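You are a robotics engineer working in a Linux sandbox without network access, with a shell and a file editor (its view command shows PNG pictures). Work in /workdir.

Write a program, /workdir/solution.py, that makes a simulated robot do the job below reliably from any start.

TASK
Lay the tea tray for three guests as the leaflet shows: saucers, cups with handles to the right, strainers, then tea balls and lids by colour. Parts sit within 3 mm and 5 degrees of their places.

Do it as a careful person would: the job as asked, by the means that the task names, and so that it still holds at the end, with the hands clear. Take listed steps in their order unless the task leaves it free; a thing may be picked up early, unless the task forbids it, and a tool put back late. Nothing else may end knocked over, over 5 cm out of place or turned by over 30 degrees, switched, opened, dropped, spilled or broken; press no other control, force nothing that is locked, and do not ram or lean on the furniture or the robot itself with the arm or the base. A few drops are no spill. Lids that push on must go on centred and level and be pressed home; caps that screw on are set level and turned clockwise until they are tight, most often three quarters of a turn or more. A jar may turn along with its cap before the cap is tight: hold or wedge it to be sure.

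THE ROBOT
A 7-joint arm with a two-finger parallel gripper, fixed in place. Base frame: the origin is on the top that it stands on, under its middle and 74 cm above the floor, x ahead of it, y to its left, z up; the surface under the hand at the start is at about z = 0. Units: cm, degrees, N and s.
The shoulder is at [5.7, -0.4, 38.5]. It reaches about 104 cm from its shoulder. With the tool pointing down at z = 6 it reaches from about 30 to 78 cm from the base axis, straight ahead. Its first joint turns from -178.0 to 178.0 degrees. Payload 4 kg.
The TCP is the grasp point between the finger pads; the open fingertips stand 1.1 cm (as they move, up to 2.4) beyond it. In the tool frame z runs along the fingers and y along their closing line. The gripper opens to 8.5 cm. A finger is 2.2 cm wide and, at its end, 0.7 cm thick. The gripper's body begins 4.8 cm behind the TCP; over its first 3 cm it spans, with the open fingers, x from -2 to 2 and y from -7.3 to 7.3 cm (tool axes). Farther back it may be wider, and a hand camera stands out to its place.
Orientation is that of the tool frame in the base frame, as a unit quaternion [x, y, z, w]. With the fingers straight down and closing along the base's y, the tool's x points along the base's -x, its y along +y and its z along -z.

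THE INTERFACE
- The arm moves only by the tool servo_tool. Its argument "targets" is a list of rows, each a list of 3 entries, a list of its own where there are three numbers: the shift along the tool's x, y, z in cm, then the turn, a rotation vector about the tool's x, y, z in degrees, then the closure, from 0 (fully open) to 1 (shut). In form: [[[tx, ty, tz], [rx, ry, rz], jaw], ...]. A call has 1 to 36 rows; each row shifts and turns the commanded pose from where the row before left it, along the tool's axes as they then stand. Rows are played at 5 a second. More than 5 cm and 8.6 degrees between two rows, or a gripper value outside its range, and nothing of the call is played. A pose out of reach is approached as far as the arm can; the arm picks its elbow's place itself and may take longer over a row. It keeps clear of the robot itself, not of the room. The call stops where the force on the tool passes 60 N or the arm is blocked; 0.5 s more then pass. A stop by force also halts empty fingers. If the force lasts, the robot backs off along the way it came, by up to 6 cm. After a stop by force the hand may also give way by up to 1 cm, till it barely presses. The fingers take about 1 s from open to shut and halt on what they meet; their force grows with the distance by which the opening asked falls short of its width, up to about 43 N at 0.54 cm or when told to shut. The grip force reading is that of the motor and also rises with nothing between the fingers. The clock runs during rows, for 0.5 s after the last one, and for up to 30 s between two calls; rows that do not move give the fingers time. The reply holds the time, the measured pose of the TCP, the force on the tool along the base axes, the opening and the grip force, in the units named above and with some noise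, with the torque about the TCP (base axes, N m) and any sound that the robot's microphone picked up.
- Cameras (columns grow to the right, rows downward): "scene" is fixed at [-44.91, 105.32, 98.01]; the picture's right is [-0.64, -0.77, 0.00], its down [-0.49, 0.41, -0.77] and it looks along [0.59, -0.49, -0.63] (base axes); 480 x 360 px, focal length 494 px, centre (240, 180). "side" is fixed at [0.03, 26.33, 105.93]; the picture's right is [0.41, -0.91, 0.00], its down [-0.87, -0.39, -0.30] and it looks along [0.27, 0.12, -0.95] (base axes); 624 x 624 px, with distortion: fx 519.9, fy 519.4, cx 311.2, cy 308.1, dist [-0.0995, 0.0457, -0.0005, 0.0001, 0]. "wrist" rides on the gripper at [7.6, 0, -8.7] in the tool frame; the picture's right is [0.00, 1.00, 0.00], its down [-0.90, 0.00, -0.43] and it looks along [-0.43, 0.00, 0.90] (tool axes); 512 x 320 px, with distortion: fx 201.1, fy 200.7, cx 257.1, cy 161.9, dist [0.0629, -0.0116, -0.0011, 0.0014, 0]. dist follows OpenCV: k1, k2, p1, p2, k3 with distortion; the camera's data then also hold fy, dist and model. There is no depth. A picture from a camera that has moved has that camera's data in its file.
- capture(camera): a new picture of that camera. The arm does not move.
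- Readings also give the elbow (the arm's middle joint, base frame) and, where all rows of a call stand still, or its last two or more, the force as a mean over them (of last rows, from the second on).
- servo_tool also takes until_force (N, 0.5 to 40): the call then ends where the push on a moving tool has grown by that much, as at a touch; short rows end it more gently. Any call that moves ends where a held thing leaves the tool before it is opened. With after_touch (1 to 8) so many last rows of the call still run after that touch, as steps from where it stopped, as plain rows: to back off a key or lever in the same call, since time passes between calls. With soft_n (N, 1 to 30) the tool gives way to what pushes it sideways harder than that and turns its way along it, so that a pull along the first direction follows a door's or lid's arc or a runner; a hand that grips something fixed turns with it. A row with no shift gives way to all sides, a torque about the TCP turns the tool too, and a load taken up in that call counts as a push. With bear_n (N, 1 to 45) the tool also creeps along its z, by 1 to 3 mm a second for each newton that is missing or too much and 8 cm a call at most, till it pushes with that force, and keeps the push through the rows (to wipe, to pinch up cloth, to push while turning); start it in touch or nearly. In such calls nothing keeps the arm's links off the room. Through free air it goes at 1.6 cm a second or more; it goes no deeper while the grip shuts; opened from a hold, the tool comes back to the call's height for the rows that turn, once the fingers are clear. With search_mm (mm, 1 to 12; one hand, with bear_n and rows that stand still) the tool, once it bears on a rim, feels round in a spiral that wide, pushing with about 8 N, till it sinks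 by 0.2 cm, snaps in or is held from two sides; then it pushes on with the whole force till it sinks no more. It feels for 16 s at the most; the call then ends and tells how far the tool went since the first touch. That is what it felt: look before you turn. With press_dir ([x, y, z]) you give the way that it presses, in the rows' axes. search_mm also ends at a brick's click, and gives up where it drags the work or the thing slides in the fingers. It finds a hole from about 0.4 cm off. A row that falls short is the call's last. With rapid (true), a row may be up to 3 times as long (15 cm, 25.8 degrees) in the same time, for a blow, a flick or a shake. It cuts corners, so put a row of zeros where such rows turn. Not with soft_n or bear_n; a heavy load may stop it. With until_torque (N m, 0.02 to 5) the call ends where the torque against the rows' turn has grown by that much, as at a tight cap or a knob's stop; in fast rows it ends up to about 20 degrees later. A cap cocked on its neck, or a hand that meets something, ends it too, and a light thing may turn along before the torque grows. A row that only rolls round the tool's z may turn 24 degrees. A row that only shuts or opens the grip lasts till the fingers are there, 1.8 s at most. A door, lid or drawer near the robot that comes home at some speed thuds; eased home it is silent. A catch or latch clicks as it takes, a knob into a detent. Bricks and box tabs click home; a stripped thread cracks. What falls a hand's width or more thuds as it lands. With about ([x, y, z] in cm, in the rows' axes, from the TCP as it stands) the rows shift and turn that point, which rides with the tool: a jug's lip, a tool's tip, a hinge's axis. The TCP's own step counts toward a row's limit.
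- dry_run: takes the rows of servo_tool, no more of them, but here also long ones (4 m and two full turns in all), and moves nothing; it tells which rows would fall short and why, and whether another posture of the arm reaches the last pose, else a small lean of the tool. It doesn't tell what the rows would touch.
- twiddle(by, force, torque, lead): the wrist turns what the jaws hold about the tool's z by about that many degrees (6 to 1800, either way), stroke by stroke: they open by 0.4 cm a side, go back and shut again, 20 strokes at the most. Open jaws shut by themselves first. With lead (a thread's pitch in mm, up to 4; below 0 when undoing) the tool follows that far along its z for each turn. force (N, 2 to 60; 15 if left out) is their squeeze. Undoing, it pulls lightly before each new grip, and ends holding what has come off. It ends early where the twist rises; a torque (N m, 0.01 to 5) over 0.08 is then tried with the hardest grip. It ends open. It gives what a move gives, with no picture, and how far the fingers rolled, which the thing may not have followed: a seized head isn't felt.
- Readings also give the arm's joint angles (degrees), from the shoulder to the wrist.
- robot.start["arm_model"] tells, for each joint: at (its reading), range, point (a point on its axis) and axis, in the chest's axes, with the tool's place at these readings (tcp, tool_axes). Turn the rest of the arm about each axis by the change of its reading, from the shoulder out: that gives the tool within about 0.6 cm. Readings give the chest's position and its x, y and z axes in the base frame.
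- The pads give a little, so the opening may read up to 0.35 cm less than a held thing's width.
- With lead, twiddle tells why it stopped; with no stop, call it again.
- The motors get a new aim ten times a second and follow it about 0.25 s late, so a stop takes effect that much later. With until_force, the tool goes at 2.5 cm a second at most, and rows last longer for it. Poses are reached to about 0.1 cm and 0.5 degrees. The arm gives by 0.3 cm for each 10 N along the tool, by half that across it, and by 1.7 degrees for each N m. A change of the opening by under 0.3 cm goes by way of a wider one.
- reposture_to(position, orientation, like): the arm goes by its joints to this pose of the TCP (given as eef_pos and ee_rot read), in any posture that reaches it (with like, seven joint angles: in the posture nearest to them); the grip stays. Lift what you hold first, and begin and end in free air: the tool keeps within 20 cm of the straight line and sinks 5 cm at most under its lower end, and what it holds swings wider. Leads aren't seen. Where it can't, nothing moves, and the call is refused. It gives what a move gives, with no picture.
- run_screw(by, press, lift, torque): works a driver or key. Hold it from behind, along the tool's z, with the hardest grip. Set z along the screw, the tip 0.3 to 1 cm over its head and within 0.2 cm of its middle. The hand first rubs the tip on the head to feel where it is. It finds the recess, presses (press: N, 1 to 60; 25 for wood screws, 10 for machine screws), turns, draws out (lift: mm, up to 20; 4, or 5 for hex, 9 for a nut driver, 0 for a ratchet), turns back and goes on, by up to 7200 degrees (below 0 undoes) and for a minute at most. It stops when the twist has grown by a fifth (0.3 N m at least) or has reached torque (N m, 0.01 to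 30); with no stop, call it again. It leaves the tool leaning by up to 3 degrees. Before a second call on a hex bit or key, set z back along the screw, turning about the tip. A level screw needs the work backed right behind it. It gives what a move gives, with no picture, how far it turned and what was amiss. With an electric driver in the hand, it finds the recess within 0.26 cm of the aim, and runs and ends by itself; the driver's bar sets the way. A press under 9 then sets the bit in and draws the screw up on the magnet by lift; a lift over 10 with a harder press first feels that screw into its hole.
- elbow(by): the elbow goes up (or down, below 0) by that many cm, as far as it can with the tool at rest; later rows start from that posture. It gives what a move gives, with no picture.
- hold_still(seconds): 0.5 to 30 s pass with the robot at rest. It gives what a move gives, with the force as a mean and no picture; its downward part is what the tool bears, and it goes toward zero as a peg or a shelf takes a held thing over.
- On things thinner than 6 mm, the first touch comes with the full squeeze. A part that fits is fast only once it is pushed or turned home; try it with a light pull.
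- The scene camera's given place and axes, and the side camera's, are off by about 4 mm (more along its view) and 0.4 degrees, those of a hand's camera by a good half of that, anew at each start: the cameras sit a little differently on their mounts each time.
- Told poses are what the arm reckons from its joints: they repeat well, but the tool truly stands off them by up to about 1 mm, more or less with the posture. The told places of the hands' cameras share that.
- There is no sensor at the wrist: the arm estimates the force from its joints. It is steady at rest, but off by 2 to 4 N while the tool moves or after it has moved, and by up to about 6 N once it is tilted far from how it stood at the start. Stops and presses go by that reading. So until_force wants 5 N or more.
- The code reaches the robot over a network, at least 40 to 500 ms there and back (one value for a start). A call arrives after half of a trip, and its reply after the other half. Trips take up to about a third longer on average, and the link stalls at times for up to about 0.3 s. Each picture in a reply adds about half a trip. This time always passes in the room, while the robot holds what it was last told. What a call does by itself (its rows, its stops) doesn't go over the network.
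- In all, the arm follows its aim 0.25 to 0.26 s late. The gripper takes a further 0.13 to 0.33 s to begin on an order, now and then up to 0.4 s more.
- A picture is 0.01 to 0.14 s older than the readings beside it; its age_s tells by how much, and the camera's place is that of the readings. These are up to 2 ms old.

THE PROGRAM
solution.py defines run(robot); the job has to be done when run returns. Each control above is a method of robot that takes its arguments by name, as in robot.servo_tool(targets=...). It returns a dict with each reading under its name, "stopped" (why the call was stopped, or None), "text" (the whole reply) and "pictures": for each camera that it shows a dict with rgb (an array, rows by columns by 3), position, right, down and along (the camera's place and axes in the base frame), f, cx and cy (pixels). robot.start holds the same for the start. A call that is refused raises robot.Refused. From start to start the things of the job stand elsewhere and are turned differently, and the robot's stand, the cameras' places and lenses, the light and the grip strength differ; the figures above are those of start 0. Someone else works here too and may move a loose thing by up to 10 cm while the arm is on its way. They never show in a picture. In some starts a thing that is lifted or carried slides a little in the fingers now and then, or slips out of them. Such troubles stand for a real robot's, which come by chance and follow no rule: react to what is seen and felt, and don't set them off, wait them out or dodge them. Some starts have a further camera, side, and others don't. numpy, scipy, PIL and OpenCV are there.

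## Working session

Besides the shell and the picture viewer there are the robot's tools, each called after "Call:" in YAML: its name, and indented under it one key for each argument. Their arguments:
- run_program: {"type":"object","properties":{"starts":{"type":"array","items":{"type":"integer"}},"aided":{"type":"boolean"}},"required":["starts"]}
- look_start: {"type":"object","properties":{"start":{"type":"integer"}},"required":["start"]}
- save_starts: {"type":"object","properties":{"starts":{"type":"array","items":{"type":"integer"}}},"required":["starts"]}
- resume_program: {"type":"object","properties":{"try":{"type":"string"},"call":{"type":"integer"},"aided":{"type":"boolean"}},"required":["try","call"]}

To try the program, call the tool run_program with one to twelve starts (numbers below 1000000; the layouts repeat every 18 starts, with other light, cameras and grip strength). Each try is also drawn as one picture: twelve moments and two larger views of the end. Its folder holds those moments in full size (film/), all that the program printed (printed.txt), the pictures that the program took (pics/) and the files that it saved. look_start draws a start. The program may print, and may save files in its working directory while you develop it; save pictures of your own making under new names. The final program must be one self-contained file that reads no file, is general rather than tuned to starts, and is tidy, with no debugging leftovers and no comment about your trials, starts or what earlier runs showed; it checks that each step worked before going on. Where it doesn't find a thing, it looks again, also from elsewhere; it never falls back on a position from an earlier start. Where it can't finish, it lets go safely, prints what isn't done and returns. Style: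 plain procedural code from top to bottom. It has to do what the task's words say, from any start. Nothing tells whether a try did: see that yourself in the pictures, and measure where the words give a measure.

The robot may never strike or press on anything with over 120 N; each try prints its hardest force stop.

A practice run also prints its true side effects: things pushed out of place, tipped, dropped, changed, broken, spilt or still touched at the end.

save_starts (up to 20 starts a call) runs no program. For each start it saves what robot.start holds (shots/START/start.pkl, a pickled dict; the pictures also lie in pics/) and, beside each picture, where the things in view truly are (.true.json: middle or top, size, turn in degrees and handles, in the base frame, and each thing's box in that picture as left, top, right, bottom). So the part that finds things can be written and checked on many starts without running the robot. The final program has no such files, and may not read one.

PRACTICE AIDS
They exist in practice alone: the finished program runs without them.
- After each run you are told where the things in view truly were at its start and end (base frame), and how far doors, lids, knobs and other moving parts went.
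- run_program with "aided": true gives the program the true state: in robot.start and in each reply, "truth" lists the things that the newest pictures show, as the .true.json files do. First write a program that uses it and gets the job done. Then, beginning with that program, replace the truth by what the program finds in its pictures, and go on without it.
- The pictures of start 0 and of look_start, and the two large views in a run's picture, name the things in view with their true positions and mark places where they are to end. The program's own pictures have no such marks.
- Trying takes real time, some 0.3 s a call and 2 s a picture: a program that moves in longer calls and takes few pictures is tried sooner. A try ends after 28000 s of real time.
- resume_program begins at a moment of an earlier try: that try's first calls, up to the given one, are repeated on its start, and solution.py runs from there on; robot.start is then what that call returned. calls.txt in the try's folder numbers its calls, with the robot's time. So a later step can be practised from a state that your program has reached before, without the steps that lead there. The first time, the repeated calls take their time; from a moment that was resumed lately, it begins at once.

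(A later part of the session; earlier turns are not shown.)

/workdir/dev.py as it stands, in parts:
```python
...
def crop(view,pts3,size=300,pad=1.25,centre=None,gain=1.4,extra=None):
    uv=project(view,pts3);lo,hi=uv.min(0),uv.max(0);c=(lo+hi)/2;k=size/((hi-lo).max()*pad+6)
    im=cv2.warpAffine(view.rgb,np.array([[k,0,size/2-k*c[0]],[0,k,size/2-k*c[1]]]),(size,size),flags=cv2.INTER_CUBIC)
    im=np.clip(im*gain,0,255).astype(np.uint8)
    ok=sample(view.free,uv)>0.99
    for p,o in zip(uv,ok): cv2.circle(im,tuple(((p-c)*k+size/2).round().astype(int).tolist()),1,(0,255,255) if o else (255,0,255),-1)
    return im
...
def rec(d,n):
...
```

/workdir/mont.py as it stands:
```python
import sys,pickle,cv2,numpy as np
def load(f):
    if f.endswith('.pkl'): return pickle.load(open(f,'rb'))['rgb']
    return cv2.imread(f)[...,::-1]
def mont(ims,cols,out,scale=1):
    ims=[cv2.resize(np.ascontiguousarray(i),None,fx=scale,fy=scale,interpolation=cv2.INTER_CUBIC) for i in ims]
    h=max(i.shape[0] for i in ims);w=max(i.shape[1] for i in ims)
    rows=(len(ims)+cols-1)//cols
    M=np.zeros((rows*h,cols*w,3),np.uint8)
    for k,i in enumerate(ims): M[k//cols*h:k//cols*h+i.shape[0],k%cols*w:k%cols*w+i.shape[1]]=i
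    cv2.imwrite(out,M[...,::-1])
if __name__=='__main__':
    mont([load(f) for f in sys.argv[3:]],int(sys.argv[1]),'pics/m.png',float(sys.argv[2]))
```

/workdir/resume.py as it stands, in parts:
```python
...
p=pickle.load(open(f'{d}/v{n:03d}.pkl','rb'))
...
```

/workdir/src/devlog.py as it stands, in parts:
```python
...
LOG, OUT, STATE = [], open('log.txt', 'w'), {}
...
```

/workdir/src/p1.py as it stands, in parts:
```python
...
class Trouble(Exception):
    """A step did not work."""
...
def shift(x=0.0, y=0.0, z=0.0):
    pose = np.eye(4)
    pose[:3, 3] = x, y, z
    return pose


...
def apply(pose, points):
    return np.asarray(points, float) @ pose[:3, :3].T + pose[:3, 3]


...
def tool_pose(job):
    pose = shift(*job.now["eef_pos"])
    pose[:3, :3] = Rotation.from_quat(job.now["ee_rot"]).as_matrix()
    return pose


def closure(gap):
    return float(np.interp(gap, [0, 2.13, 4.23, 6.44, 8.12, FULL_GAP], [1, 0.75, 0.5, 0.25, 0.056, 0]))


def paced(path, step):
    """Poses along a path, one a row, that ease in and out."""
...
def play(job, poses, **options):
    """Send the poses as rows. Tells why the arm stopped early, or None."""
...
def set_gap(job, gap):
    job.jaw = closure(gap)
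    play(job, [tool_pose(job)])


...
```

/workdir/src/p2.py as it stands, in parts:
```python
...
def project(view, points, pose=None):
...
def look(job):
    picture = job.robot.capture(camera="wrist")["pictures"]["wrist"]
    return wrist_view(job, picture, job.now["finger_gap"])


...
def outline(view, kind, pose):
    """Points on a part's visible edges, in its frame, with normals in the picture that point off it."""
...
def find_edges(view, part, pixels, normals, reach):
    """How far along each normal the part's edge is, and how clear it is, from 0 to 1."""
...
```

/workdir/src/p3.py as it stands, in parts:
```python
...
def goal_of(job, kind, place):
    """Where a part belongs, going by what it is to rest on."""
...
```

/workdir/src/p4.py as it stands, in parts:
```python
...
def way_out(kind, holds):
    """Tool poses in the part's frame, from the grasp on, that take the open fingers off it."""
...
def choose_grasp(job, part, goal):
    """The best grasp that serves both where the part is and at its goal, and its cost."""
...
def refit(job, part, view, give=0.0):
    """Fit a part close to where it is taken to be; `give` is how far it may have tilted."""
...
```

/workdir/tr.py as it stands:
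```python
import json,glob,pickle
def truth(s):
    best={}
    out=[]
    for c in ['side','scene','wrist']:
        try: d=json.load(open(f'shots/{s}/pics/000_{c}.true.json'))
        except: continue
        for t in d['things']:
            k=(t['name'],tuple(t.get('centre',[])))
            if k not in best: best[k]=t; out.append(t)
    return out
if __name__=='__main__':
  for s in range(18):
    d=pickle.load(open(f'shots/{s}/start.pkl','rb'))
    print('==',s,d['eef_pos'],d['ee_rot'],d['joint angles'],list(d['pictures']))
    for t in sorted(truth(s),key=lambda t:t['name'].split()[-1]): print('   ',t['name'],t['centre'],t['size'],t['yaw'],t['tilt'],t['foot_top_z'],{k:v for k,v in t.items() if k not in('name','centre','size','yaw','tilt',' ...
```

```bash
cd /workdir && cat src/p5.py; cat src/devlog.py
```

```text
# ---------------------------------------------------------------- when a part is awkward or lost

# Grasps across a cup or strainer that is not upright: leans, and heights from the rim down.
STEEP_LEANS, STEEP_DEPTHS = (45, 57, 70, 90, 125, -125), (-0.2, 0.6, 1.4, 2.7)
SPARE_PLACES = level_grid(np.arange(-8, 35, 3), np.arange(-16, 5, 3)).reshape(-1, 3)  # on the mat


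def spare_places(job, part):
    """The roomiest free places on the mat."""
    places = apply(job.room, SPARE_PLACES + MAT_TOP * UP)
    room = distance(tray_solids(job) + solids_of(resting(job, part)), places + 1.5 * UP, 12)
    order = np.argsort(-room)[:14]
    return places[order][room[order] > min(RADIUS[part.kind] + 3.5, room.max() - 0.1)]


def rest_for(kind, hold, lying):
    """A part's pose on the ground at the origin: upright, or on its side under the hand."""
    if not lying:
        return np.eye(4)
    down = np.cross(hold[:3, 1], UP)
    rest = turn(y=90) @ turn(z=-bearing(down * np.sign(down @ hold[:3, 2] + 1e-9)))
    rest = shift(*-middle(kind, rest)) @ rest
    return shift(z=-part_balls(kind, rest)[:, 2].min()) @ rest


def choose_spare_place(job, part, holds):
    """For each grasp the best pose on a spare place, and its cost. Upright is best."""
    places = np.array([shift(*place) @ SPINS[::3] for place in spare_places(job, part)])
    goals, costs = [], []
    for lying in (False, True) if part.kind in RIMS else (False,):
        goals.append(places.reshape(-1, 1, 4, 4) @ [rest_for(part.kind, hold, lying) for hold in holds])
        outward = (unit(goals[-1][..., :2, 3] - SHOULDER[:2]) * goals[-1][..., :2, 2]).sum(-1)
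        # A part that lies with its mouth to the robot is the easiest to stand up.
        costs.append(effort(job, part, goals[-1], holds) + lying * (4 + outward))
    goals, costs = np.concatenate(goals), np.concatenate(costs)
    return goals[costs.argmin(0), np.arange(len(holds))], costs.min(0)


def put_away(job):
    """Set the held part down on a spare place."""
    (goal,), (cost,) = choose_spare_place(job, job.held, inverse(job.grip)[None])
    if cost >= 10:
        raise Trouble(f"there is no room to set the {name_of(job.held)} down")
    travel(job, clear_above(job, goal @ inverse(job.grip), 2))
    see_held(job)
    move(job, shift(z=1.5) @ goal @ inverse(job.grip), 1)
    lower(job, goal @ inverse(job.grip), 1.0)
    let_go(job)


def set_aside(job, part):
    """Stand a part on a spare place, or failing that lay it there so that it can be stood up."""
    grasps, cost = usual_grasps(part.kind)
    if tilt_of(part.pose) > LYING and part.kind in RIMS:
        grasps = np.array([SPINS @ grasp(part.kind, lean, HEIGHT[part.kind] - depth, 0.9)
                           for lean in STEEP_LEANS for depth in STEEP_DEPTHS])
        cost = 0
    cost = cost + effort(job, part, part.pose, grasps)
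    holds, cost = grasps[np.arange(len(grasps)), cost.argmin(1)], cost.min(1)
    holds, cost = holds[cost < 10], cost[cost < 10]
    if len(holds):
        cost = cost + choose_spare_place(job, part, holds)[1]
    if not (cost < 10).any():
        raise Trouble(f"the hand cannot get at the {name_of(part)}")
    hover(job, part, holds[cost.argmin()])
    part.place = None
    take(job, part, holds[cost.argmin()])
    put_away(job)


def review(job, views):
    """Follow every part that the pictures show shifted, and forget those that they do not show."""
    for part in sorted(resting(job), key=lambda part: -part.pose[2, 3]):
        twist = 3 if part.kind == "cup" else STIFF
        found = fit(part, part.pose, views, [0.4, 0.4, 0.05, 0.5, 0.5, twist], (5, 3, 2),
                    blockers_for(job, part, part.pose), swing_to(UP, part.pose[:3, 2]))
        if found.seen > 0.6 and found.score < 0.4:
            part.pose = part.place = None
        elif found.seen > 0.6 and found.score > 0.7 and flat_gap(found.pose[:3, 3], part.pose[:3, 3]) > 0.35:
            part.pose, part.place = found.pose, part.place if part.kind == "ball" else None


def look_again(job):
    """Get clear, see what still is where it was, and find the rest."""
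    if job.held:
        with suppress(Trouble):
            see_held(job)
    if not job.held:
        set_gap(job, min(job.now["finger_gap"] + 1.5, FULL_GAP))
    spot, side = tool_pose(job)[:3, 3] * [1, 1, 0] + 2 * UP, bearing(tool_pose(job)[:3, 0])
    move(job, clear_above(job, tool_pose(job), 4), 1.2)
    if not job.held:
        set_gap(job, FULL_GAP)
    views = [look_from(job, spot, 30, side + swing) for swing in (0, 90)]
    review(job, views)
    find_parts(job, views)
    search(job, views, TRAY_VIEWS[:1] + TABLE_VIEWS + WIDER_VIEWS)


# ---------------------------------------------------------------- the job

def in_the_way(job, part, pose):
    """The highest other part that rests at or over this pose of the part."""
    under = ["ball"] + list(RESTS)[:list(RESTS).index(part.kind)]
    near = [other for other in resting(job, part) if (other.place is None or other.kind not in under)
            and flat_gap(middle(other.kind, other.pose), pose[:3, 3]) < RADIUS[part.kind] + 1
            and middle(other.kind, other.pose)[2] > pose[2, 3] + 0.3]
    return max(near, key=lambda other: other.pose[2, 3], default=None)


def do_step(job, kind, place, tries):
    """One try at bringing a part of this kind to this place, or at clearing the way for that."""
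    goal = goal_of(job, kind, place)
    fitting = [part for part in job.parts if part.kind == kind and part.place is None
               and part.colour in (None, COLOURS[place]) and part.pose is not None]
    part = job.held
    if part and not any(part is other for other in fitting):
        return put_away(job)
    if not part:
        if not fitting:
            raise Trouble(f"no {kind} is to be seen")
        near = [part for part in fitting if flat_gap(part.pose[:3, 3], goal[:3, 3]) < 6]
        hold, cost, part = min(((*choose_grasp(job, part, goal), part) for part in near or fitting),
                               key=lambda plan: plan[1])
        if near and tilt_of(part.pose) < LYING:
            found = refit(job, part, look_from(job, middle(kind, part.pose), 20))
            part.pose = found.pose if believed(found) else part.pose
            if accept(job, part, place, tries):
                return None
        blocker = in_the_way(job, part, part.pose) or in_the_way(job, part, goal)
        if blocker or cost >= 10 or tilt_of(part.pose) > LYING:
            set_aside(job, blocker or part)
            return look_again(job)
        hover(job, part, hold)
        take(job, part, hold)
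    side = choose_side(job, place)
    if side is None or in_the_way(job, part, goal):
        return put_away(job)
    lay(job, place, side)
    return accept(job, part, place, tries)


def next_step(job, tries):
    """The first step in the leaflet's order that is still to be done and can be."""
    for index, kind in enumerate(RESTS):
        for place in range(3):
            ready = all(laid(job, earlier, place) for earlier in list(RESTS)[:index])
            if ready and not laid(job, kind, place) and tries[kind, place] < MOST_TRIES:
                return kind, place
    return None


def lay_all(job):
    """Do step after step, look again after any trouble, and end with a look at the whole tray."""
    tries, troubled, checked = Counter(), False, False
    for _ in range(100):
        step = next_step(job, tries)
        try:
            if troubled:
                troubled = False
                look_again(job)
            elif step:
                tries[step] += 1
                checked = False
                do_step(job, *step, tries[step] - 1)
            elif checked or job.held:
                return
            else:
                checked = True
                views = look_round(job, LAST_VIEWS)
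                review(job, views)
                find_parts(job, views)
        except (Trouble, job.robot.Refused) as trouble:
            print(f"Looking again: {trouble}.")
            troubled = step is not None


def finish(job):
    """Set down what is still held, take the hand clear and tell what is not done."""
    with suppress(Trouble, job.robot.Refused):
        if job.held:
            put_away(job)
    with suppress(Trouble, job.robot.Refused):
        if job.held:
            play(job, paced([tool_pose(job), shift(z=-tool_pose(job)[2, 3]) @ tool_pose(job)], 0.4),
                 until_force=6)
        if job.held:
            let_go(job)
        move(job, shift(z=5) @ tool_pose(job))
    missing = [f"{kind} for the {COLOURS[place]} guest" for kind in RESTS for place in range(3)
               if not laid(job, kind, place)]
    print(f"Not done: {', '.join(missing)}." if missing else "The tray is laid.")


def run(robot):
    parts = [SimpleNamespace(kind=kind, colour=None if kind in ("saucer", "strainer") else colour,
                             pose=None, place=None, tried=None, refuted=[])
             for kind in BANDS for colour in COLOURS]
    picture = robot.start["pictures"]["wrist"]
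    job = SimpleNamespace(robot=robot, now=robot.start, jaw=0.0, held=None, grip=None, parts=parts,
                          grey=grey_of([picture]))
    job.camera_offset = picture["position"] - apply(tool_pose(job), LENS)
    job.mount = job.told_mount = inverse(tool_pose(job)) @ shift(*-job.camera_offset) @ camera_pose(picture)
    try:
        survey(job)
        lay_all(job)
    except (Trouble, robot.Refused) as trouble:
        print(f"Stopped: {trouble}.")
    finish(job)


# ---------------------------------------------------------------- development log
import pickle, time, traceback
np.set_printoptions(precision=2, suppress=True, linewidth=170)
LOG, OUT, STATE = [], open('log.txt', 'w'), {}
def say(*a):
    print(*a, file=OUT); OUT.flush()
def name(p): return f"{p.colour or ''} {p.kind}"
def err(part, pose, things=None):
    things = STATE.get('truth') if things is None else things
    if not things or pose is None: return ''
    c = apply(pose, [1.25 * (part.kind == 'cup'), 0, HEIGHT[part.kind] / 2])
    ts = [t for t in things if t['name'].split()[-1] == part.kind and (not part.colour or t['name'].startswith(part.colour))]
    if not ts: return 'no truth'
    t = min(ts, key=lambda t: np.linalg.norm(c - t['centre']))
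    s = f"err {c - t['centre']} tilt {tilt_of(pose):.1f}/{t['tilt']}"
    return s + (f" yaw {wrap(bearing(pose[:3, 0]) - t['yaw']):.1f}" if part.kind == 'cup' else '')
def look(job):
    reply = job.robot.capture(camera="wrist"); p = dict(reply["pictures"]["wrist"])
    STATE['truth'] = reply.get('truth'); STATE['job'] = job
    p.update(tool=tool_pose(job), truth=reply.get('truth'), gap=job.now["finger_gap"], mount=job.mount, told_mount=job.told_mount, camera_offset=job.camera_offset, grey=job.grey,
             tray=getattr(job, 'tray', None), room=getattr(job, 'room', None), grip=job.grip, 
             parts=[(q.kind, q.colour, q.pose, q is job.held) for q in job.parts], places=[q.place for q in job.parts])
    pickle.dump(p, open(f'v{len(LOG):03d}.pkl', 'wb')); LOG.append(0)
    return wrist_view(job, p, job.now["finger_gap"])
def hook(fn, after=None, before=None):
    if fn not in globals(): return
    old = globals()[fn]
    def new(*a, **k):
        if before: before(*a, **k)
        try: r = old(*a, **k)
        except Trouble as e:
            if not getattr(e, 'said', 0): say(f'!! {fn}: {e}'); e.said = 1
            raise
        if after: after(r, *a, **k)
        return r
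    globals()[fn] = new
def fs(r): return f"v{len(LOG) - 1} s{r.score:.2f}/{r.seen:.2f}"
hook('fit', lambda r, *a, **k: (STATE.update(fit0=STATE.get('fit'), fit=r), STATE.setdefault('fits', []).append((a[0].kind, r))))
hook('fit_tray', lambda r, *a, **k: STATE.update(tray=r))
hook('refit', lambda r, job, part, *a, **k: say('  refit', name(part), fs(r), 'd', r.pose[:3, 3] - part.pose[:3, 3], err(part, r.pose)))
hook('see_held', lambda r, job, *a, **k: say('  held', fs(STATE['fit0']), '%.2f' % STATE['fit'].score, 'd', job.grip[:3, 3] - STATE['g'][:3, 3], turn_of(job.grip @ inverse(STATE['g'])).round(1), err(job.held, r.tool @ job.grip), 'gap', job.now['finger_gap'], job.now['grip_force']),
     lambda job, *a, **k: STATE.update(g=job.grip))
hook('see_support', lambda r, job, kind, *a: kind == 'saucer' and say('  tray', fs(STATE['tray']), job.tray[:3, 3], round(bearing(job.tray[:3, 0]), 2)))
hook('hover', None, lambda job, part, hold: say('HOVER', name(part), part.pose[:3, 3].round(1), 'polar', polar(part.pose @ hold).round(), 't', job.now['time']))
hook('lower', lambda r, job, seat, *a: say('  touch %.2f' % (tool_pose(job)[2, 3] - seat[2, 3]), job.now['force'], polar(tool_pose(job)).round()))
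hook('in_place', lambda r, job, part, place, tries: flat_gap(part.pose[:3, 3], goal_of(job, part.kind, place)[:3, 3]) < 3 and say('  INPLACE' if r else '  !! OFF', name(part), middle(part.kind, part.pose) - middle(part.kind, goal_of(job, part.kind, place)), 'tilt %.1f' % tilt_of(part.pose), 'yaw %.1f' % wrap(bearing(part.pose[:3, 0]) - bearing(job.tray[:3, 0])) if part.kind == 'cup' else ''))
hook('survey', lambda r, job: say('survey', job.mount[:3, 3] - LENS, turn_of(inverse(job.told_mount) @ job.mount), job.tray[:3, 3], [name(p) for p in job.parts if p.pose is None]))
hook('review', lambda r, job, *a: say('  review lost', [name(p) for p in job.parts if p.pose is None], f'v{len(LOG) - 1}', ' '.join(f'{k[:2]}{f.score:.2f}/{f.seen:.1f}' for k, f in STATE['fits'] if f.seen > .6 and f.score < .7)), lambda *a: STATE.update(fits=[]))
hook('find_parts', lambda r, job, *a: STATE.get('up') and say('  found', [(name(p), p.pose[:3, 3].round(1).tolist(), err(p, p.pose)) for p in STATE['lost'] if p.pose is not None], f'v{len(LOG) - 1}'), lambda job, *a: STATE.update(lost=[p for p in job.parts if p.pose is None]))
hook('set_aside', None, lambda job, part: say('ASIDE', name(part)))
hook('put_away', None, lambda job: say('  PUTAWAY', name(job.held)))
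hook('choose_spare_place', lambda r, job, part, holds: len(holds) == 1 and say('  spare', r[0][0][:3, 3], 'tilt', round(tilt_of(r[0][0])), 'cost', r[1], polar(r[0][0] @ holds[0]).round()))
hook('do_step', None, lambda *a: STATE.update(up=1))
hook('travel'); hook('lay'); hook('take'); hook('look_again')
def watch(job):
    seen = STATE.setdefault('seen', {})
    for t in STATE['truth'] or []:
        if t['name'] in ('saucer', 'tea strainer'): continue
        old = seen.get(t['name']); seen[t['name']] = t['centre']
        busy = STATE.get('busy', [])
        if old and np.linalg.norm(np.subtract(old, t['centre'])) > 0.35 and not any(all(w in t['name'].split()[::2] or w == t['name'].split()[-1] for w in b) for b in busy[-2:]):
            say('  ** MOVED', t['name'], old, t['centre'], t['tilt'], f'v{len(LOG) - 1}')
hook('look', lambda r, job: watch(job))
hook('take', None, lambda job, part, *a: STATE.setdefault('busy', []).append(name(part).split()))
_run = run
def run(robot):
    t0 = time.process_time()
    try: _run(robot)
    except Exception: say(traceback.format_exc()); print(traceback.format_exc()[-600:])
    job = STATE['job']; pickle.dump(STATE['truth'], open('end.pkl', 'wb')); say('END laid', sum(p.place is not None for p in job.parts), 't', job.now['time'], 'cpu', round(time.process_time() - t0))
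```

```bash
cd /workdir && ls runs/ | tail -12; cat lg.sh; cat dev.py; cat ov.py; grep -n "ball" runs/022_start5/log.txt | cut -c1-220 | head -70
```

```text
018_start3
018_start4
018_start6
019_start1
019_start3
019_start4
020_start3
021_start3
022_start2
022_start5
022_start7
022_start9
for d in $(ls -d runs/$1*); do echo "== $d"; grep -v '^  File\|^ *[~^]*$\|^    try: \|^ plan  s' $d/log.txt | sed 's/stopped in row [0-9]*: //; s/; the commanded pose is now the measured one//; s/the force on the tool changed by as much as was asked/touch/; s/np.float64//g; s/  */ /g'; done
import pickle,glob,sys,time,json
exec(''.join(open(f'src/{n}.py').read() for n in ('p1','p2','p3','p4','p5') if glob.glob(f'src/{n}.py')))
from mont import mont
from tr import truth
np.set_printoptions(precision=2,suppress=True,linewidth=170)
def seat(job,p,mount=np.eye(4)):
    job.told_mount=inverse(p['tool'])@camera_pose(p);job.told_mount[:3,3]=LENS
    job.camera_offset=np.array(p['position'])-apply(p['tool'],LENS);job.mount=job.told_mount@mount
def load_views(d,s):
    ps=pickle.load(open(d+'/views.pkl','rb'));g=grey_of(ps);vs=[]
    t=[t for t in truth(s%18) if 'tray' in t['name']][0]
    room=shift(*t['centre'][:2])@turn(z=t['yaw'])
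    job=SimpleNamespace(held=None,parts=[],room=room,tray=room@shift(z=0.9),grey=g);seat(job,ps[0])
    for p in ps:
        vs.append(wrist_view(job,p,8.5))
    return job,vs
def crop(view,pts3,size=300,pad=1.25,centre=None,gain=1.4,extra=None):
    uv=project(view,pts3);lo,hi=uv.min(0),uv.max(0);c=(lo+hi)/2;k=size/((hi-lo).max()*pad+6)
    im=cv2.warpAffine(view.rgb,np.array([[k,0,size/2-k*c[0]],[0,k,size/2-k*c[1]]]),(size,size),flags=cv2.INTER_CUBIC)
    im=np.clip(im*gain,0,255).astype(np.uint8)
    ok=sample(view.free,uv)>0.99
    for p,o in zip(uv,ok): cv2.circle(im,tuple(((p-c)*k+size/2).round().astype(int).tolist()),1,(0,255,255) if o else (255,0,255),-1)
    return im
def show(view,kind,pose,size=300):
    return crop(view,apply(pose,outline(view,kind,pose)[0]),size)
def true_parts(things):
    out=[]
    for t in things:
        n=t['name'];k=n.split()[-1]
        if k not in RADIUS: continue
        c=n.split()[0] if n.split()[0] in COLOURS else None
        pose=shift(*t['centre'])@turn(z=t['yaw'] if k=='cup' else 0)@shift(-1.25 if k=='cup' else 0,0,-HEIGHT[k]/2)
        out.append(SimpleNamespace(kind=k,colour=c,pose=pose,place=None,tilt=t['tilt'] if k!='ball' else 0,t=t))
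    return out
def calib(job,vs):
    r=fit_tray(job,job.tray,vs,[2,2,.03,3,.3,.3,.4,.4,.4,.4],(6,4,3,2,2));job.tray=r.pose;job.mount=r.mount
    for v in vs:v.pose=v.tool@job.mount
def new_parts():
    return [SimpleNamespace(kind=k,colour=c if k not in('saucer','strainer') else None,pose=None,place=None) for k in ('cup','lid','saucer','strainer','ball') for c in COLOURS]
def compare(job,T,vs,brief=False):
    for p in job.parts:
        if p.pose is None: print('  ',p.kind,p.colour,'MISSING');continue
        c=apply(p.pose,[1.25*(p.kind=='cup'),0,HEIGHT[p.kind]/2])
        q=min([q for q in T if q.kind==p.kind and q.colour==p.colour],key=lambda q:flat_gap(q.t['centre'],c))
        r=fit(p,p.pose,vs,[STIFF]*6,(2,),blockers_for(job,p,p.pose));e=c-q.t['centre']
        dy=round(wrap(bearing(p.pose[:3,0])-q.t['yaw'])) if p.kind=='cup' else 0
        if not brief or np.abs(e).max()>.3 or q.tilt>0 or tilt_of(p.pose)>1 or abs(dy)>3 or r.score<.7 or r.seen<1.2:
            print('  ',p.kind,p.colour,e,'tilt',round(tilt_of(p.pose)),q.tilt,'yaw',dy,'score',round(r.score,2),'seen',round(r.seen,1))
def rec(d,n):
    p=pickle.load(open(f'{d}/v{n:03d}.pkl','rb'))
    job=SimpleNamespace(mount=p['mount'],grey=p['grey'],tray=p['tray'],room=p['room'],grip=p['grip'],held=None,laid={},now={'finger_gap':p['gap']})
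    job.parts=[SimpleNamespace(kind=k,colour=c,pose=q) for k,c,q,h in p['parts']]
    for x,q in zip(job.parts,p.get('places',[None]*15)): x.place=q
    for x,(k,c,q,h) in zip(job.parts,p['parts']):
        if h: job.held=x;x.pose=p['tool']@job.grip
    if 'told_mount' in p: job.told_mount,job.camera_offset=p['told_mount'],p['camera_offset']
    else: seat(job,p,p['mount']);job.camera_offset=job.camera_offset*0
    v=wrist_view(job,p,p['gap'])
    if job.held: job.held.pose=v.tool@job.grip
    return job,v
def overlay(job,v,k=2,gain=1.3):
    im=cv2.resize(np.clip(v.picture['rgb']*gain,0,255).astype(np.uint8),None,fx=k,fy=k,interpolation=cv2.INTER_CUBIC)
    def dots(w,col,bl=()):
        ok=in_sight(v,w,bl)
        for q in project(v,w)[ok]: cv2.circle(im,tuple(((q+.5)*k-.5).round().astype(int).tolist()),0 if k<2 else 1,col,-1)
    for p in job.parts:
        if p.pose is not None and apply(inverse(v.pose),middle(p.kind,p.pose))[2]>3: dots(apply(p.pose,outline(v,p.kind,p.pose)[0]),(0,255,255),blockers_for(job,p,p.pose))
    if job.tray is not None:
        for x in RING_X: dots(apply(job.tray,circle(RING_RADIUS,RING_HEIGHT,30)+[x,0,0]),(255,0,255))
    return im
exec(open('dev.py').read())
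d=glob.glob('runs/'+sys.argv[1]+'*')[0];cols=int(sys.argv[2]);k=float(sys.argv[3])
mont([overlay(*rec(d,int(n)),k) for n in sys.argv[4:]],cols,'pics/m.png')
89:HOVER yellow ball [11.1 59.7  0.1] polar [85. 60.  3. -1.  0.  0.] t 331.2
90:  refit yellow ball v53 s0.99/1.00 d [ 0.01  0.01 -0.01] err [-0.    0.03  0.1 ] tilt 0.0/173
96:  refit yellow ball v57 s0.87/0.70 d [ 0.06  0.19 -0.  ] err [ 0.01  0.   -0.01] tilt 0.0/172
97:  INPLACE yellow ball [ 0.06  0.19 -0.  ] tilt 0.0 
98:HOVER red ball [19.  64.4  1. ] polar [79. 66.  4. -1. -0.  0.] t 358.4
99:  refit red ball v58 s0.98/1.00 d [ 0.05  0.   -0.  ] err [0.01 0.03 0.12] tilt 0.0/0
101:  review lost ['red ball'] v60 
102:  found [('red ball', [18.9, 64.4, 0.8], 'err [-0.06 -0.02 -0.04] tilt 0.0/2')] v60
103:HOVER red ball [18.9 64.4  0.8] polar [79. 66.  4. -1. -0.  0.] t 380.8
104:  refit red ball v61 s0.84/1.00 d [ 0.05 -0.06 -0.01] err [-0.01 -0.08 -0.06] tilt 0.0/2
105:!! see_held: the red ball is not in the fingers
106:  review lost ['red ball'] v64 
107:  found [('red ball', [19.0, 64.4, 0.7], 'err [-0.03 -0.02 -0.07] tilt 0.0/1')] v64
108:HOVER red ball [19.  64.4  0.7] polar [79. 66.  4. -1. -0.  0.] t 405.4
109:  refit red ball v65 s0.85/1.00 d [ 0.02 -0.1  -0.01] err [-0.01 -0.12 -0.08] tilt 0.0/1
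110:!! see_held: the red ball is not in the fingers
111:  review lost ['red ball'] v68 
112:  found [('red ball', [19.1, 64.3, 0.2], 'err [-0.07 -0.04 -0.57] tilt 0.0/0')] v68
113:HOVER red ball [19.1 64.3  0.2] polar [78. 66.  3. -0. -0. -0.] t 430.1
114:  refit red ball v69 s0.93/1.00 d [-0.02 -0.21 -0.  ] err [-0.09 -0.25 -0.57] tilt 0.0/0
115:!! see_held: the red ball is not in the fingers
116:  review lost ['red ball'] v72 
117:  found [('red ball', [19.2, 64.3, 0.7], 'err [-0.1   0.03 -0.08] tilt 0.0/1')] v72
118:HOVER red ball [19.2 64.3  0.7] polar [78. 66.  4. -0. -0.  0.] t 455.0
119:  refit red ball v73 s0.86/1.00 d [ 0.03 -0.09 -0.01] err [-0.07 -0.06 -0.09] tilt 0.0/1
120:!! see_held: the red ball is not in the fingers
121:  review lost ['red ball'] v76 
122:  found [('red ball', [19.3, 64.3, 0.8], 'err [-0.02  0.03  0.01] tilt 0.0/3')] v76
123:HOVER red ball [19.3 64.3  0.8] polar [78. 66.  4. -0. -0. -0.] t 479.5
124:  refit red ball v77 s0.82/1.00 d [ 0.06 -0.04 -0.01] err [ 0.03 -0.02 -0.  ] tilt 0.0/3
125:!! see_held: the red ball is not in the fingers
126:  review lost ['red ball'] v80 
127:  found [('red ball', [19.4, 64.3, 0.7], 'err [-0.03 -0.01 -0.05] tilt 0.0/2')] v80
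128:HOVER red ball [19.4 64.3  0.7] polar [78. 66.  4. -0. -0.  0.] t 504.7
129:  refit red ball v81 s0.86/1.00 d [ 0.03 -0.07 -0.01] err [-0.   -0.08 -0.07] tilt 0.0/2
130:!! see_held: the red ball is not in the fingers
131:  review lost ['red ball'] v84 
132:  found [('red ball', [19.4, 64.3, 0.8], 'err [-0.04 -0.02 -0.04] tilt 0.0/2')] v84
133:HOVER red ball [19.4 64.3  0.8] polar [78. 66.  4. -0. -0.  0.] t 530.3
134:  refit red ball v85 s0.85/1.00 d [ 0.03 -0.05 -0.01] err [-0.   -0.07 -0.05] tilt 0.0/2
135:!! see_held: the red ball is not in the fingers
136:  review lost ['red ball'] v88 
137:  found [('red ball', [19.4, 64.3, 0.7], 'err [-0.08 -0.04 -0.08] tilt 0.0/2')] v88
138:HOVER green ball [31.3 61.7  1. ] polar [68. 67.  4. -2. -0. -0.] t 555.4
139:  refit green ball v89 s0.99/1.00 d [ 0.02 -0.02 -0.  ] err [-0.03  0.04  0.08] tilt 0.0/0
145:  refit green ball v93 s0.82/0.77 d [ 0.11  0.08 -0.  ] err [ 0.    0.05 -0.02] tilt 0.0/1
146:  INPLACE green ball [ 0.11  0.08 -0.  ] tilt 0.0 
```

```bash
cd /workdir && ls runs/022_start5 | head -20; cat runs/022_start5/printed.txt | head -40; grep -n "" runs/022_start5/calls.txt | sed -n '225,275p' | cut -c1-220
```

```text
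calls.txt
end.pkl
film
film.png
log.txt
pics
printed.txt
solution.py
v000.pkl
v001.pkl
v002.pkl
v003.pkl
v004.pkl
v005.pkl
v006.pkl
v007.pkl
v008.pkl
v009.pkl
v010.pkl
v011.pkl
Looking again: stopped in row 3: the held thing left the tool; the commanded pose is now the measured one.
Looking again: the red ball is not in the fingers.
Looking again: the red ball is not in the fingers.
Looking again: the red ball is not in the fingers.
Looking again: the red ball is not in the fingers.
Looking again: the red ball is not in the fingers.
Looking again: the red ball is not in the fingers.
Looking again: the red ball is not in the fingers.
Not done: ball for the red guest, lid for the red guest.
225:225 435.3 s capture
226:226 439.0 s servo_tool
227:227 440.2 s servo_tool
228:228 442.0 s servo_tool
229:229 442.1 s capture
230:230 443.4 s servo_tool
231:231 445.4 s servo_tool
232:232 446.9 s servo_tool
233:233 450.4 s servo_tool
234:234 450.5 s capture
235:235 455.0 s servo_tool
236:236 455.1 s capture
237:237 460.1 s servo_tool
238:238 460.2 s capture
239:239 463.9 s servo_tool
240:240 465.1 s servo_tool
241:241 466.9 s servo_tool
242:242 467.1 s capture
243:243 468.4 s servo_tool
244:244 470.4 s servo_tool
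245:245 472.0 s servo_tool
246:246 475.5 s servo_tool
247:247 475.6 s capture
248:248 479.5 s servo_tool
249:249 479.6 s capture
250:250 484.7 s servo_tool
251:251 484.8 s capture
252:252 488.5 s servo_tool
253:253 489.7 s servo_tool
254:254 491.5 s servo_tool
255:255 491.6 s capture
256:256 492.9 s servo_tool
257:257 494.9 s servo_tool
258:258 496.6 s servo_tool
259:259 500.1 s servo_tool
260:260 500.2 s capture
261:261 504.7 s servo_tool
262:262 504.8 s capture
263:263 509.8 s servo_tool
264:264 509.9 s capture
265:265 513.6 s servo_tool
266:266 515.0 s servo_tool
267:267 516.6 s servo_tool
268:268 516.7 s capture
269:269 518.2 s servo_tool
270:270 520.2 s servo_tool
271:271 522.0 s servo_tool
272:272 525.6 s servo_tool
273:273 525.7 s capture
274:274 530.3 s servo_tool
275:275 530.4 s capture
```

```bash
cd /workdir && sed -n '89,103p;138,146p' runs/022_start5/log.txt | cut -c1-220; cat > t22.py <<'E'
exec(open('dev.py').read())
d='runs/022_start5';ims=[]
for n in (53,54,58,61,62,65,66,89,90):
    job,v=rec(d,n)
    ts=[t for t in v.picture['truth'] if 'ball' in t['name']]
    t=min(ts,key=lambda t:np.linalg.norm(np.array(t['centre'])-v.tool[:3,3]))
    print(n,t,v.gap,v.tool[:3,3])
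    pose=shift(*t['centre'])@shift(z=-1.3)
    ims.append(crop(v,apply(pose,outline(v,'ball',pose)[0])[::3],330,2.0))
mont(ims,3,'pics/m.png')
E
python3 t22.py
```

```text
HOVER yellow ball [11.1 59.7  0.1] polar [85. 60.  3. -1.  0.  0.] t 331.2
  refit yellow ball v53 s0.99/1.00 d [ 0.01  0.01 -0.01] err [-0.    0.03  0.1 ] tilt 0.0/173
  held v54 s0.98/1.00 0.98 d [-0.17  0.04  0.17] [ 0.  0. -0.] err [-0.06 -0.11 -0.09] tilt 0.2/173 gap 2.56 2.0
  held v55 s0.97/1.00 0.97 d [ 0.02 -0.   -0.03] [0. 0. 0.] err [-0.09 -0.02 -0.1 ] tilt 0.0/173 gap 2.56 1.3
  refit  strainer v55 s0.90/1.00 d [-0.01 -0.05  0.02] err [0.01 0.07 0.05] tilt 0.0/0
  INPLACE  strainer [ 0.03 -0.01  0.01] tilt 0.0 
  held v56 s0.97/1.00 0.97 d [-0.03  0.    0.02] [ 0. -0. -0.] err [-0.03 -0.11 -0.09] tilt 0.0/173 gap 2.56 1.2
  refit yellow ball v57 s0.87/0.70 d [ 0.06  0.19 -0.  ] err [ 0.01  0.   -0.01] tilt 0.0/172
  INPLACE yellow ball [ 0.06  0.19 -0.  ] tilt 0.0 
HOVER red ball [19.  64.4  1. ] polar [79. 66.  4. -1. -0.  0.] t 358.4
  refit red ball v58 s0.98/1.00 d [ 0.05  0.   -0.  ] err [0.01 0.03 0.12] tilt 0.0/0
!! take: stopped in row 3: the held thing left the tool; the commanded pose is now the measured one
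  review lost ['red ball'] v60 
  found [('red ball', [18.9, 64.4, 0.8], 'err [-0.06 -0.02 -0.04] tilt 0.0/2')] v60
HOVER red ball [18.9 64.4  0.8] polar [79. 66.  4. -1. -0.  0.] t 380.8
HOVER green ball [31.3 61.7  1. ] polar [68. 67.  4. -2. -0. -0.] t 555.4
  refit green ball v89 s0.99/1.00 d [ 0.02 -0.02 -0.  ] err [-0.03  0.04  0.08] tilt 0.0/0
  held v90 s0.93/1.00 0.93 d [-0.14  0.04  0.13] [-0. -0.  0.] err [-0.07 -0.1  -0.09] tilt 0.5/1 gap 2.56 1.6
  held v91 s0.97/1.00 0.97 d [ 0.   -0.   -0.02] [-0.  0. -0.] err [-0.09 -0.08 -0.11] tilt 0.4/2 gap 2.56 2.2
  refit  strainer v91 s0.84/1.00 d [ 0.01 -0.02  0.01] err [ 0.03 -0.    0.04] tilt 0.0/0
  INPLACE  strainer [0.08 0.11 0.01] tilt 0.0 
  held v92 s0.96/1.00 0.96 d [-0.05 -0.01  0.06] [-0. -0.  0.] err [-0.06 -0.06 -0.08] tilt 0.4/2 gap 2.56 2.1
  refit green ball v93 s0.82/0.77 d [ 0.11  0.08 -0.  ] err [ 0.    0.05 -0.02] tilt 0.0/1
  INPLACE green ball [ 0.11  0.08 -0.  ] tilt 0.0 
53 {'name': 'yellow tea ball', 'centre': [11.1, 59.7, 1.3], 'size': [2.6, 2.6, 2.6], 'yaw': -111.0, 'tilt': 173, 'foot_top_z': [-0.2, 2.8]} 4.28 [10.93 59.63  9.33]
54 {'name': 'yellow tea ball', 'centre': [11.2, 59.8, 2.8], 'size': [2.6, 2.6, 2.6], 'yaw': -111.0, 'tilt': 173, 'foot_top_z': [1.3, 4.3]} 2.56 [11.1  59.79  4.77]
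58 {'name': 'red tea ball', 'centre': [19.0, 64.4, 2.2], 'size': [2.6, 2.6, 2.6], 'yaw': 124.0, 'tilt': 0, 'foot_top_z': [0.9, 3.5]} 4.19 [19.06 64.44 10.22]
61 {'name': 'red tea ball', 'centre': [19.0, 64.4, 2.1], 'size': [2.6, 2.6, 2.6], 'yaw': 124.0, 'tilt': 2, 'foot_top_z': [0.8, 3.5]} 4.19 [19.   64.46  9.98]
62 {'name': 'red tea ball', 'centre': [19.0, 64.4, 2.1], 'size': [2.6, 2.6, 2.6], 'yaw': 124.0, 'tilt': 1, 'foot_top_z': [0.8, 3.4]} 2.48 [19.01 64.32  5.37]
65 {'name': 'red tea ball', 'centre': [19.0, 64.4, 2.1], 'size': [2.6, 2.6, 2.6], 'yaw': 124.0, 'tilt': 1, 'foot_top_z': [0.8, 3.4]} 4.16 [18.98 64.37  9.99]
66 {'name': 'red tea ball', 'centre': [19.2, 64.3, 2.1], 'size': [2.6, 2.6, 2.6], 'yaw': 124.0, 'tilt': 0, 'foot_top_z': [0.8, 3.4]} 2.48 [19.   64.33  5.34]
89 {'name': 'green tea ball', 'centre': [31.3, 61.6, 2.2], 'size': [2.6, 2.6, 2.6], 'yaw': -140.0, 'tilt': 0, 'foot_top_z': [0.9, 3.5]} 4.28 [31.27 61.61 10.16]
90 {'name': 'green tea ball', 'centre': [31.3, 61.6, 3.6], 'size': [2.6, 2.6, 2.6], 'yaw': -139.0, 'tilt': 1, 'foot_top_z': [2.3, 5.0]} 2.56 [31.26 61.66  5.56]
```

View /workdir/pics/m.png

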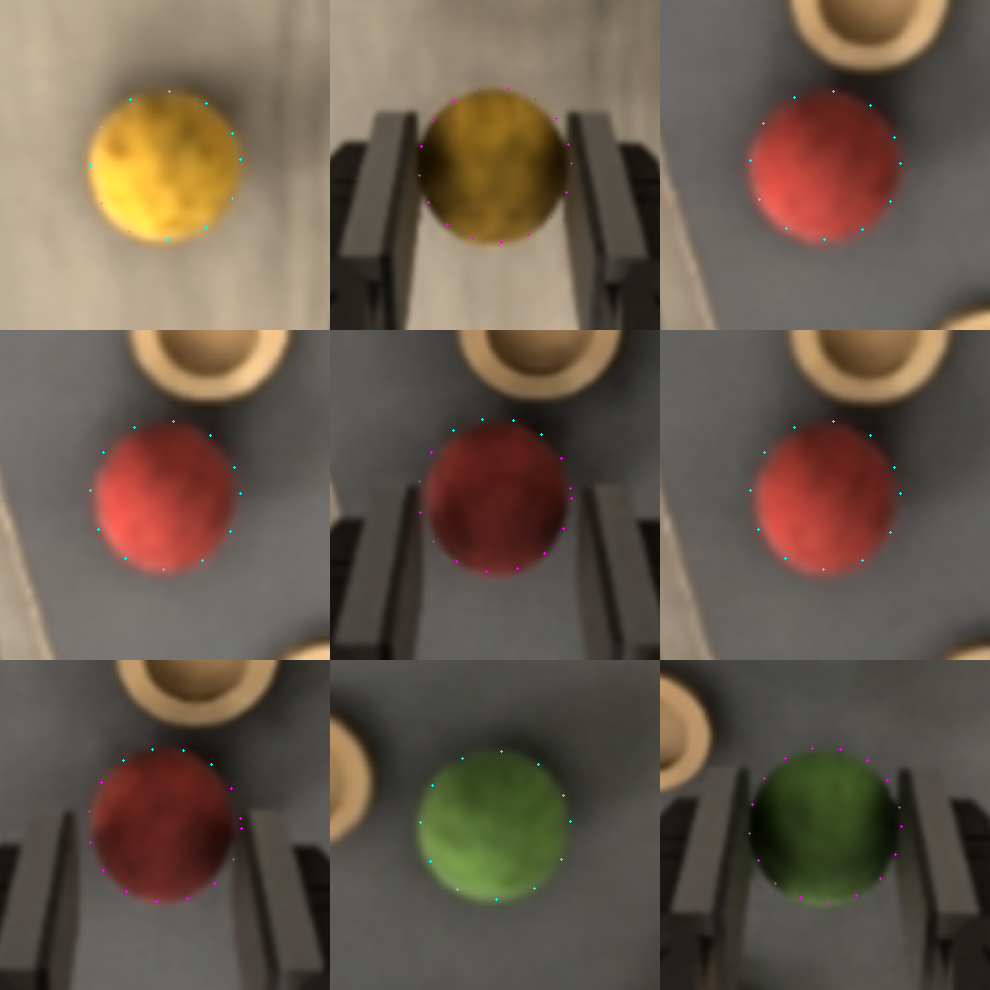

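```bash
cd /workdir && cat resume.py; cat src/x2.py; cat build.sh; cat res.py; grep -h "gap 2\.[45]" runs/0{18,19,20,21,22}*/log.txt | sed 's/.*gap//' | sort | uniq -c | sort -k2 | awk '{print $2}' | uniq -c; grep -l "ball is not in\|left the tool" runs/*/printed.txt
```

```text
# usage: resume.py RUN_startS N [extra.py]: builds solution.py with the state of picture N, prints the call number
import sys,pickle,base64,os,numpy as np
d,n='runs/'+sys.argv[1],int(sys.argv[2])
p=pickle.load(open(f'{d}/v{n:03d}.pkl','rb'))
L=lambda a: None if a is None else np.asarray(a).tolist()
st={k:L(p[k]) for k in ('mount','told_mount','camera_offset','grey','tray','room','grip')}
st['parts']=[(k,c,L(q),h,pl) for (k,c,q,h),pl in zip(p['parts'],p['places'])]
calls=[l.split()[0] for l in open(d+'/calls.txt') if 'capture' in l]
src='''
ST=%r
def restore(job):
    job.now=job.robot.hold_still(seconds=0.5)
    for k,v in ST.items():
        if k!='parts': setattr(job,k,None if v is None else np.array(v))
    job.jaw=closure(job.now['finger_gap'])
    for part,(k,c,q,h,pl) in zip(job.parts,ST['parts']):
        part.pose,part.place=None if q is None else np.array(q),pl
        if h: job.held,job.jaw=part,closure(SQUEEZE.get(k,0))
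    STATE['job']=job
def survey(job):
    restore(job)
    if 'experiment' in globals(): experiment(job)
_run2=run
def run(robot):
    robot.start.update(eef_pos=[0,0,0],ee_rot=[0,0,0,1]);_run2(robot)
'''%st
open('/tmp/res.py','w').write(src+(open(sys.argv[3]).read() if len(sys.argv)>3 else ''))
os.system('sh build.sh dev /tmp/res.py');print('call',calls[n])
def tsaucer(part):
    return min([t for t in STATE['truth'] if t['name']=='saucer'],key=lambda t:flat_gap(t['centre'],part.pose[:3,3]))
def run(robot):
    global SAUCER_CHORD,SAUCER_RUN
    SAUCER_CHORD,SAUCER_RUN=0.9,1.3
    job=truejob(robot)
    views=look_round(job,TRAY_VIEWS);found = fit_tray(job, job.tray, views, [2, 2, STIFF, 3] + [0.3] * 3 + [0.4] * 3, (6, 4, 3, 2, 2));job.mount=found.mount
    part=max([p for p in job.parts if p.kind=='saucer'],key=lambda p:p.pose[1,3])
    base=bearing(part.pose[:3,3]-SHOULDER);t2=tsaucer(part);home=part.pose[:3,3].copy()-[2,1,0]
    for k in range(24):
        ph=(0,4,7,9,11,14,16,19)[k%8];lean=(10,25,40)[k//8];G=8.0
        side=base;side+=(ph-(side-t2['yaw'])+11.25)%22.5-11.25
        hold=turn(z=side)@grasp('saucer',lean,*CONTACT['saucer'])
        travel(job,part.pose@way_out('saucer',hold)[-1],8.5)
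        v=look(job);t=tsaucer(part);part.pose=shift(*t['centre'][:2],part.pose[2,3]);part.pose=refit(job,part,v).pose;part.pose[2,3]=t['centre'][2]-1
        way=part.pose@way_out('saucer',hold)[::-1]
        st=play(job,paced([tool_pose(job),*way[:3]],0.5)+paced(way[2:],0.2)+[way[3]])
        set_gap(job,G);g=[(job.now['finger_gap'],job.now['grip_force'])]
        up=shift(z=1)@way[3];play(job,[up]);g.append((job.now['finger_gap'],job.now['grip_force']))
        STATE['truth']=job.robot.capture(camera='wrist')['truth'];t2=tsaucer(part)
        loc=apply(inverse(part.pose@turn(z=side)),t2['centre'])-apply(inverse(part.pose@turn(z=side)),t['centre'])
        s='%d ph %.0f %.0f %s %d'%(lean,(side-t['yaw'])%22.5,(side-t2['yaw'])%22.5,loc.round(1),t2['tilt']);d=np.zeros(3)
        if g[-1][0]>8.2 and t2['tilt']<5:
            d=(home-part.pose[:3,3])*[1,1,0];a=shift(z=3)@up;b=shift(-15,8,3)@a
            play(job,paced([up,a],1.2)+paced([a,b],4)+paced([b,shift(*d)@a],4)+paced([shift(*d)@a,shift(*d)@up],2));g.append((job.now['finger_gap'],job.now['grip_force']))
            STATE['truth']=job.robot.capture(camera='wrist')['truth'];t2=tsaucer(part);s+=' %d'%t2['tilt']
        print(s,' '.join('%.2f/%.0f'%x for x in g))
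        way=shift(*d)@way
        play(job,[way[3]]*2)
        set_gap(job,8.5);follow(job,[way[::-1]],1.5)
        part.pose=shift(*t2['centre'][:2],part.pose[2,3])
cd /workdir; cat src/p1.py src/p2.py src/p3.py src/p4.py $( [ -f src/p5.py ] && echo src/p5.py ) $( [ "$1" != final ] && echo src/devlog.py ) $2 > solution.py; python3 -m py_compile solution.py
# final errors from the last truth of each run
import sys,glob,pickle,numpy as np,os
from tr import truth
np.set_printoptions(precision=2,suppress=True,linewidth=200)
for d in sorted(glob.glob('runs/'+sys.argv[1]+'*')):
    T={}
    fs=sorted(glob.glob(d+'/v*.pkl'))[-2:]
    L=[t for f in fs for t in pickle.load(open(f,'rb'))['truth'] or []]
    tr=[t for t in L if 'tray' in t['name']]
    if not tr: print(d,'no truth');continue
    tr=tr[-1];a=np.radians(tr['yaw']);R=np.array([[np.cos(a),np.sin(a)],[-np.sin(a),np.cos(a)]]);out={}
    for t in L:
        k=t['name'].split()[-1]
        if k not in('saucer','cup','strainer','lid','ball'): continue
        c=np.array(t['centre'][:2])
        if k=='cup': c=c-1.25*np.array([np.cos(np.radians(t['yaw'])),np.sin(np.radians(t['yaw']))])
        l=R@(c-tr['centre'][:2])+[0,.18];i=int(np.clip(round(l[0]/10.4),-1,1));l[0]-=i*10.4
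        out[k,i]='%.2f'%np.hypot(*l)+('(%+d)'%(t['yaw']-tr['yaw']) if k=='cup' else '')+('T%d'%t['tilt'] if t['tilt']>1 and k!='ball' else '')
    log=open(d+'/log.txt').read()
    print(d[5:],' | '.join(k[:2]+' '+' '.join(out.get((k,i),'-') for i in(-1,0,1)) for k in('saucer','cup','strainer','ball','lid')),'|',log.strip().split('\n')[-1][4:],'!!',log.count('!!'))
      3 2.52
     10 2.55
      9 2.56
      8 2.57
runs/005_start0/printed.txt
runs/006_start0/printed.txt
runs/010_start0/printed.txt
runs/013_start0/printed.txt
runs/013_start1/printed.txt
runs/013_start3/printed.txt
runs/013_start7/printed.txt
runs/018_start4/printed.txt
runs/019_start4/printed.txt
runs/022_start5/printed.txt
```

```bash
cd /workdir && grep -H "ball is not in\|left the tool" runs/*/printed.txt | cut -c1-170 | uniq -c; cat > /tmp/x.py <<'E'
def width(job,part,v):
    # across and along widths from edges
    r=refit(job,part,v);pts,n=outline(v,'ball',r.pose);px=project(v,apply(r.pose,pts));o,w=find_edges(v,part,px,n,3)
    k=np.linalg.norm(v.pose[:3,3]-r.pose[:3,3])/v.focal[0]
    a=np.abs(n[:,0])>.9;b=np.abs(n[:,1])>.9
    return '%.2f %.2f'%(2.6+2*k*o[a].mean(),2.6+2*k*o[b].mean())
def experiment(job):
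    part=[p for p in job.parts if p.kind=='ball' and p.colour=='red'][0]
    job.jaw=closure(4.2)
    v=look(job);part.pose=refit(job,part,v).pose;print('w',width(job,part,v))
    hold,_=choose_grasp(job,part,goal_of(job,'ball',1))
    way=part.pose@way_out('ball',hold)[::-1]
    play(job, paced([tool_pose(job), *way[:3]], 0.5) + paced(way[2:], 0.2) + [way[3]], until_force=8)
    for g in (2.9,2.58,2.9,2.55,2.9,2.52,2.9,2.49,2.9,2.46):
        set_gap(job,g);a=(job.now['finger_gap'],job.now['grip_force'],job.now['time'])
        if g<2.8:
            r=job.robot.hold_still(seconds=1);print(g,a,r['finger_gap'],r['grip_force'],r['text'][-150:] if g==2.58 else '')
            st=play(job,paced([way[3],shift(z=1)@way[3]],.7));v=look(job)
            print('   ',st,[t['centre'] for t in STATE['truth'] if t['name']=='red tea ball'],job.now['finger_gap'],job.now['grip_force'])
            play(job,[way[3]]*2)
        else: print('   w',width(job,part,look(job)),a)
    raise Trouble('end')
E
python3 resume.py 022_start5 58 /tmp/x.py
```

```text
      1 runs/005_start0/printed.txt:go [38.49 60.22  6.15] err [0.06 0.   0.  ] 0.42 F [-1.8, 1.1, 1.3] gap 0.0 34.4 stopped in row 5: the held thing left the tool; the commanded
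      1 runs/006_start0/printed.txt:go [28.4  72.09  6.93] err [ 0.02  0.05 -0.72] 0.48 F [-1.3, 0.5, -2.1] gap 8.12 0.1 stopped in row 4: the held thing left the tool; the comma
      1 runs/010_start0/printed.txt:<run_path>.Trouble: stopped in row 7: the held thing left the tool; the commanded pose is now the measured one
      3 runs/013_start0/printed.txt:Looking again: stopped in row 3: the held thing left the tool; the commanded pose is now the measured one.
      1 runs/013_start0/printed.txt:Looking again: stopped in row 4: the held thing left the tool; the commanded pose is now the measured one.
      1 runs/013_start1/printed.txt:Looking again: stopped in row 11: the held thing left the tool; the commanded pose is now the measured one.
      5 runs/013_start3/printed.txt:Looking again: stopped in row 6: the held thing left the tool; the commanded pose is now the measured one.
      1 runs/013_start3/printed.txt:Looking again: stopped in row 1: the held thing left the tool; the commanded pose is now the measured one.
      1 runs/013_start3/printed.txt:Looking again: stopped in row 3: the held thing left the tool; the commanded pose is now the measured one.
      1 runs/013_start3/printed.txt:Looking again: stopped in row 4: the held thing left the tool; the commanded pose is now the measured one.
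      1 runs/013_start3/printed.txt:Looking again: stopped in row 3: the held thing left the tool; the commanded pose is now the measured one.
      1 runs/013_start7/printed.txt:Looking again: stopped in row 3: the held thing left the tool; the commanded pose is now the measured one.
      1 runs/013_start7/printed.txt:Looking again: stopped in row 4: the held thing left the tool; the commanded pose is now the measured one.
      1 runs/018_start4/printed.txt:Looking again: stopped in row 6: the held thing left the tool; the commanded pose is now the measured one.
      2 runs/019_start4/printed.txt:Looking again: stopped in row 5: the held thing left the tool; the commanded pose is now the measured one.
      1 runs/022_start5/printed.txt:Looking again: stopped in row 3: the held thing left the tool; the commanded pose is now the measured one.
      7 runs/022_start5/printed.txt:Looking again: the red ball is not in the fingers.
call 187
```

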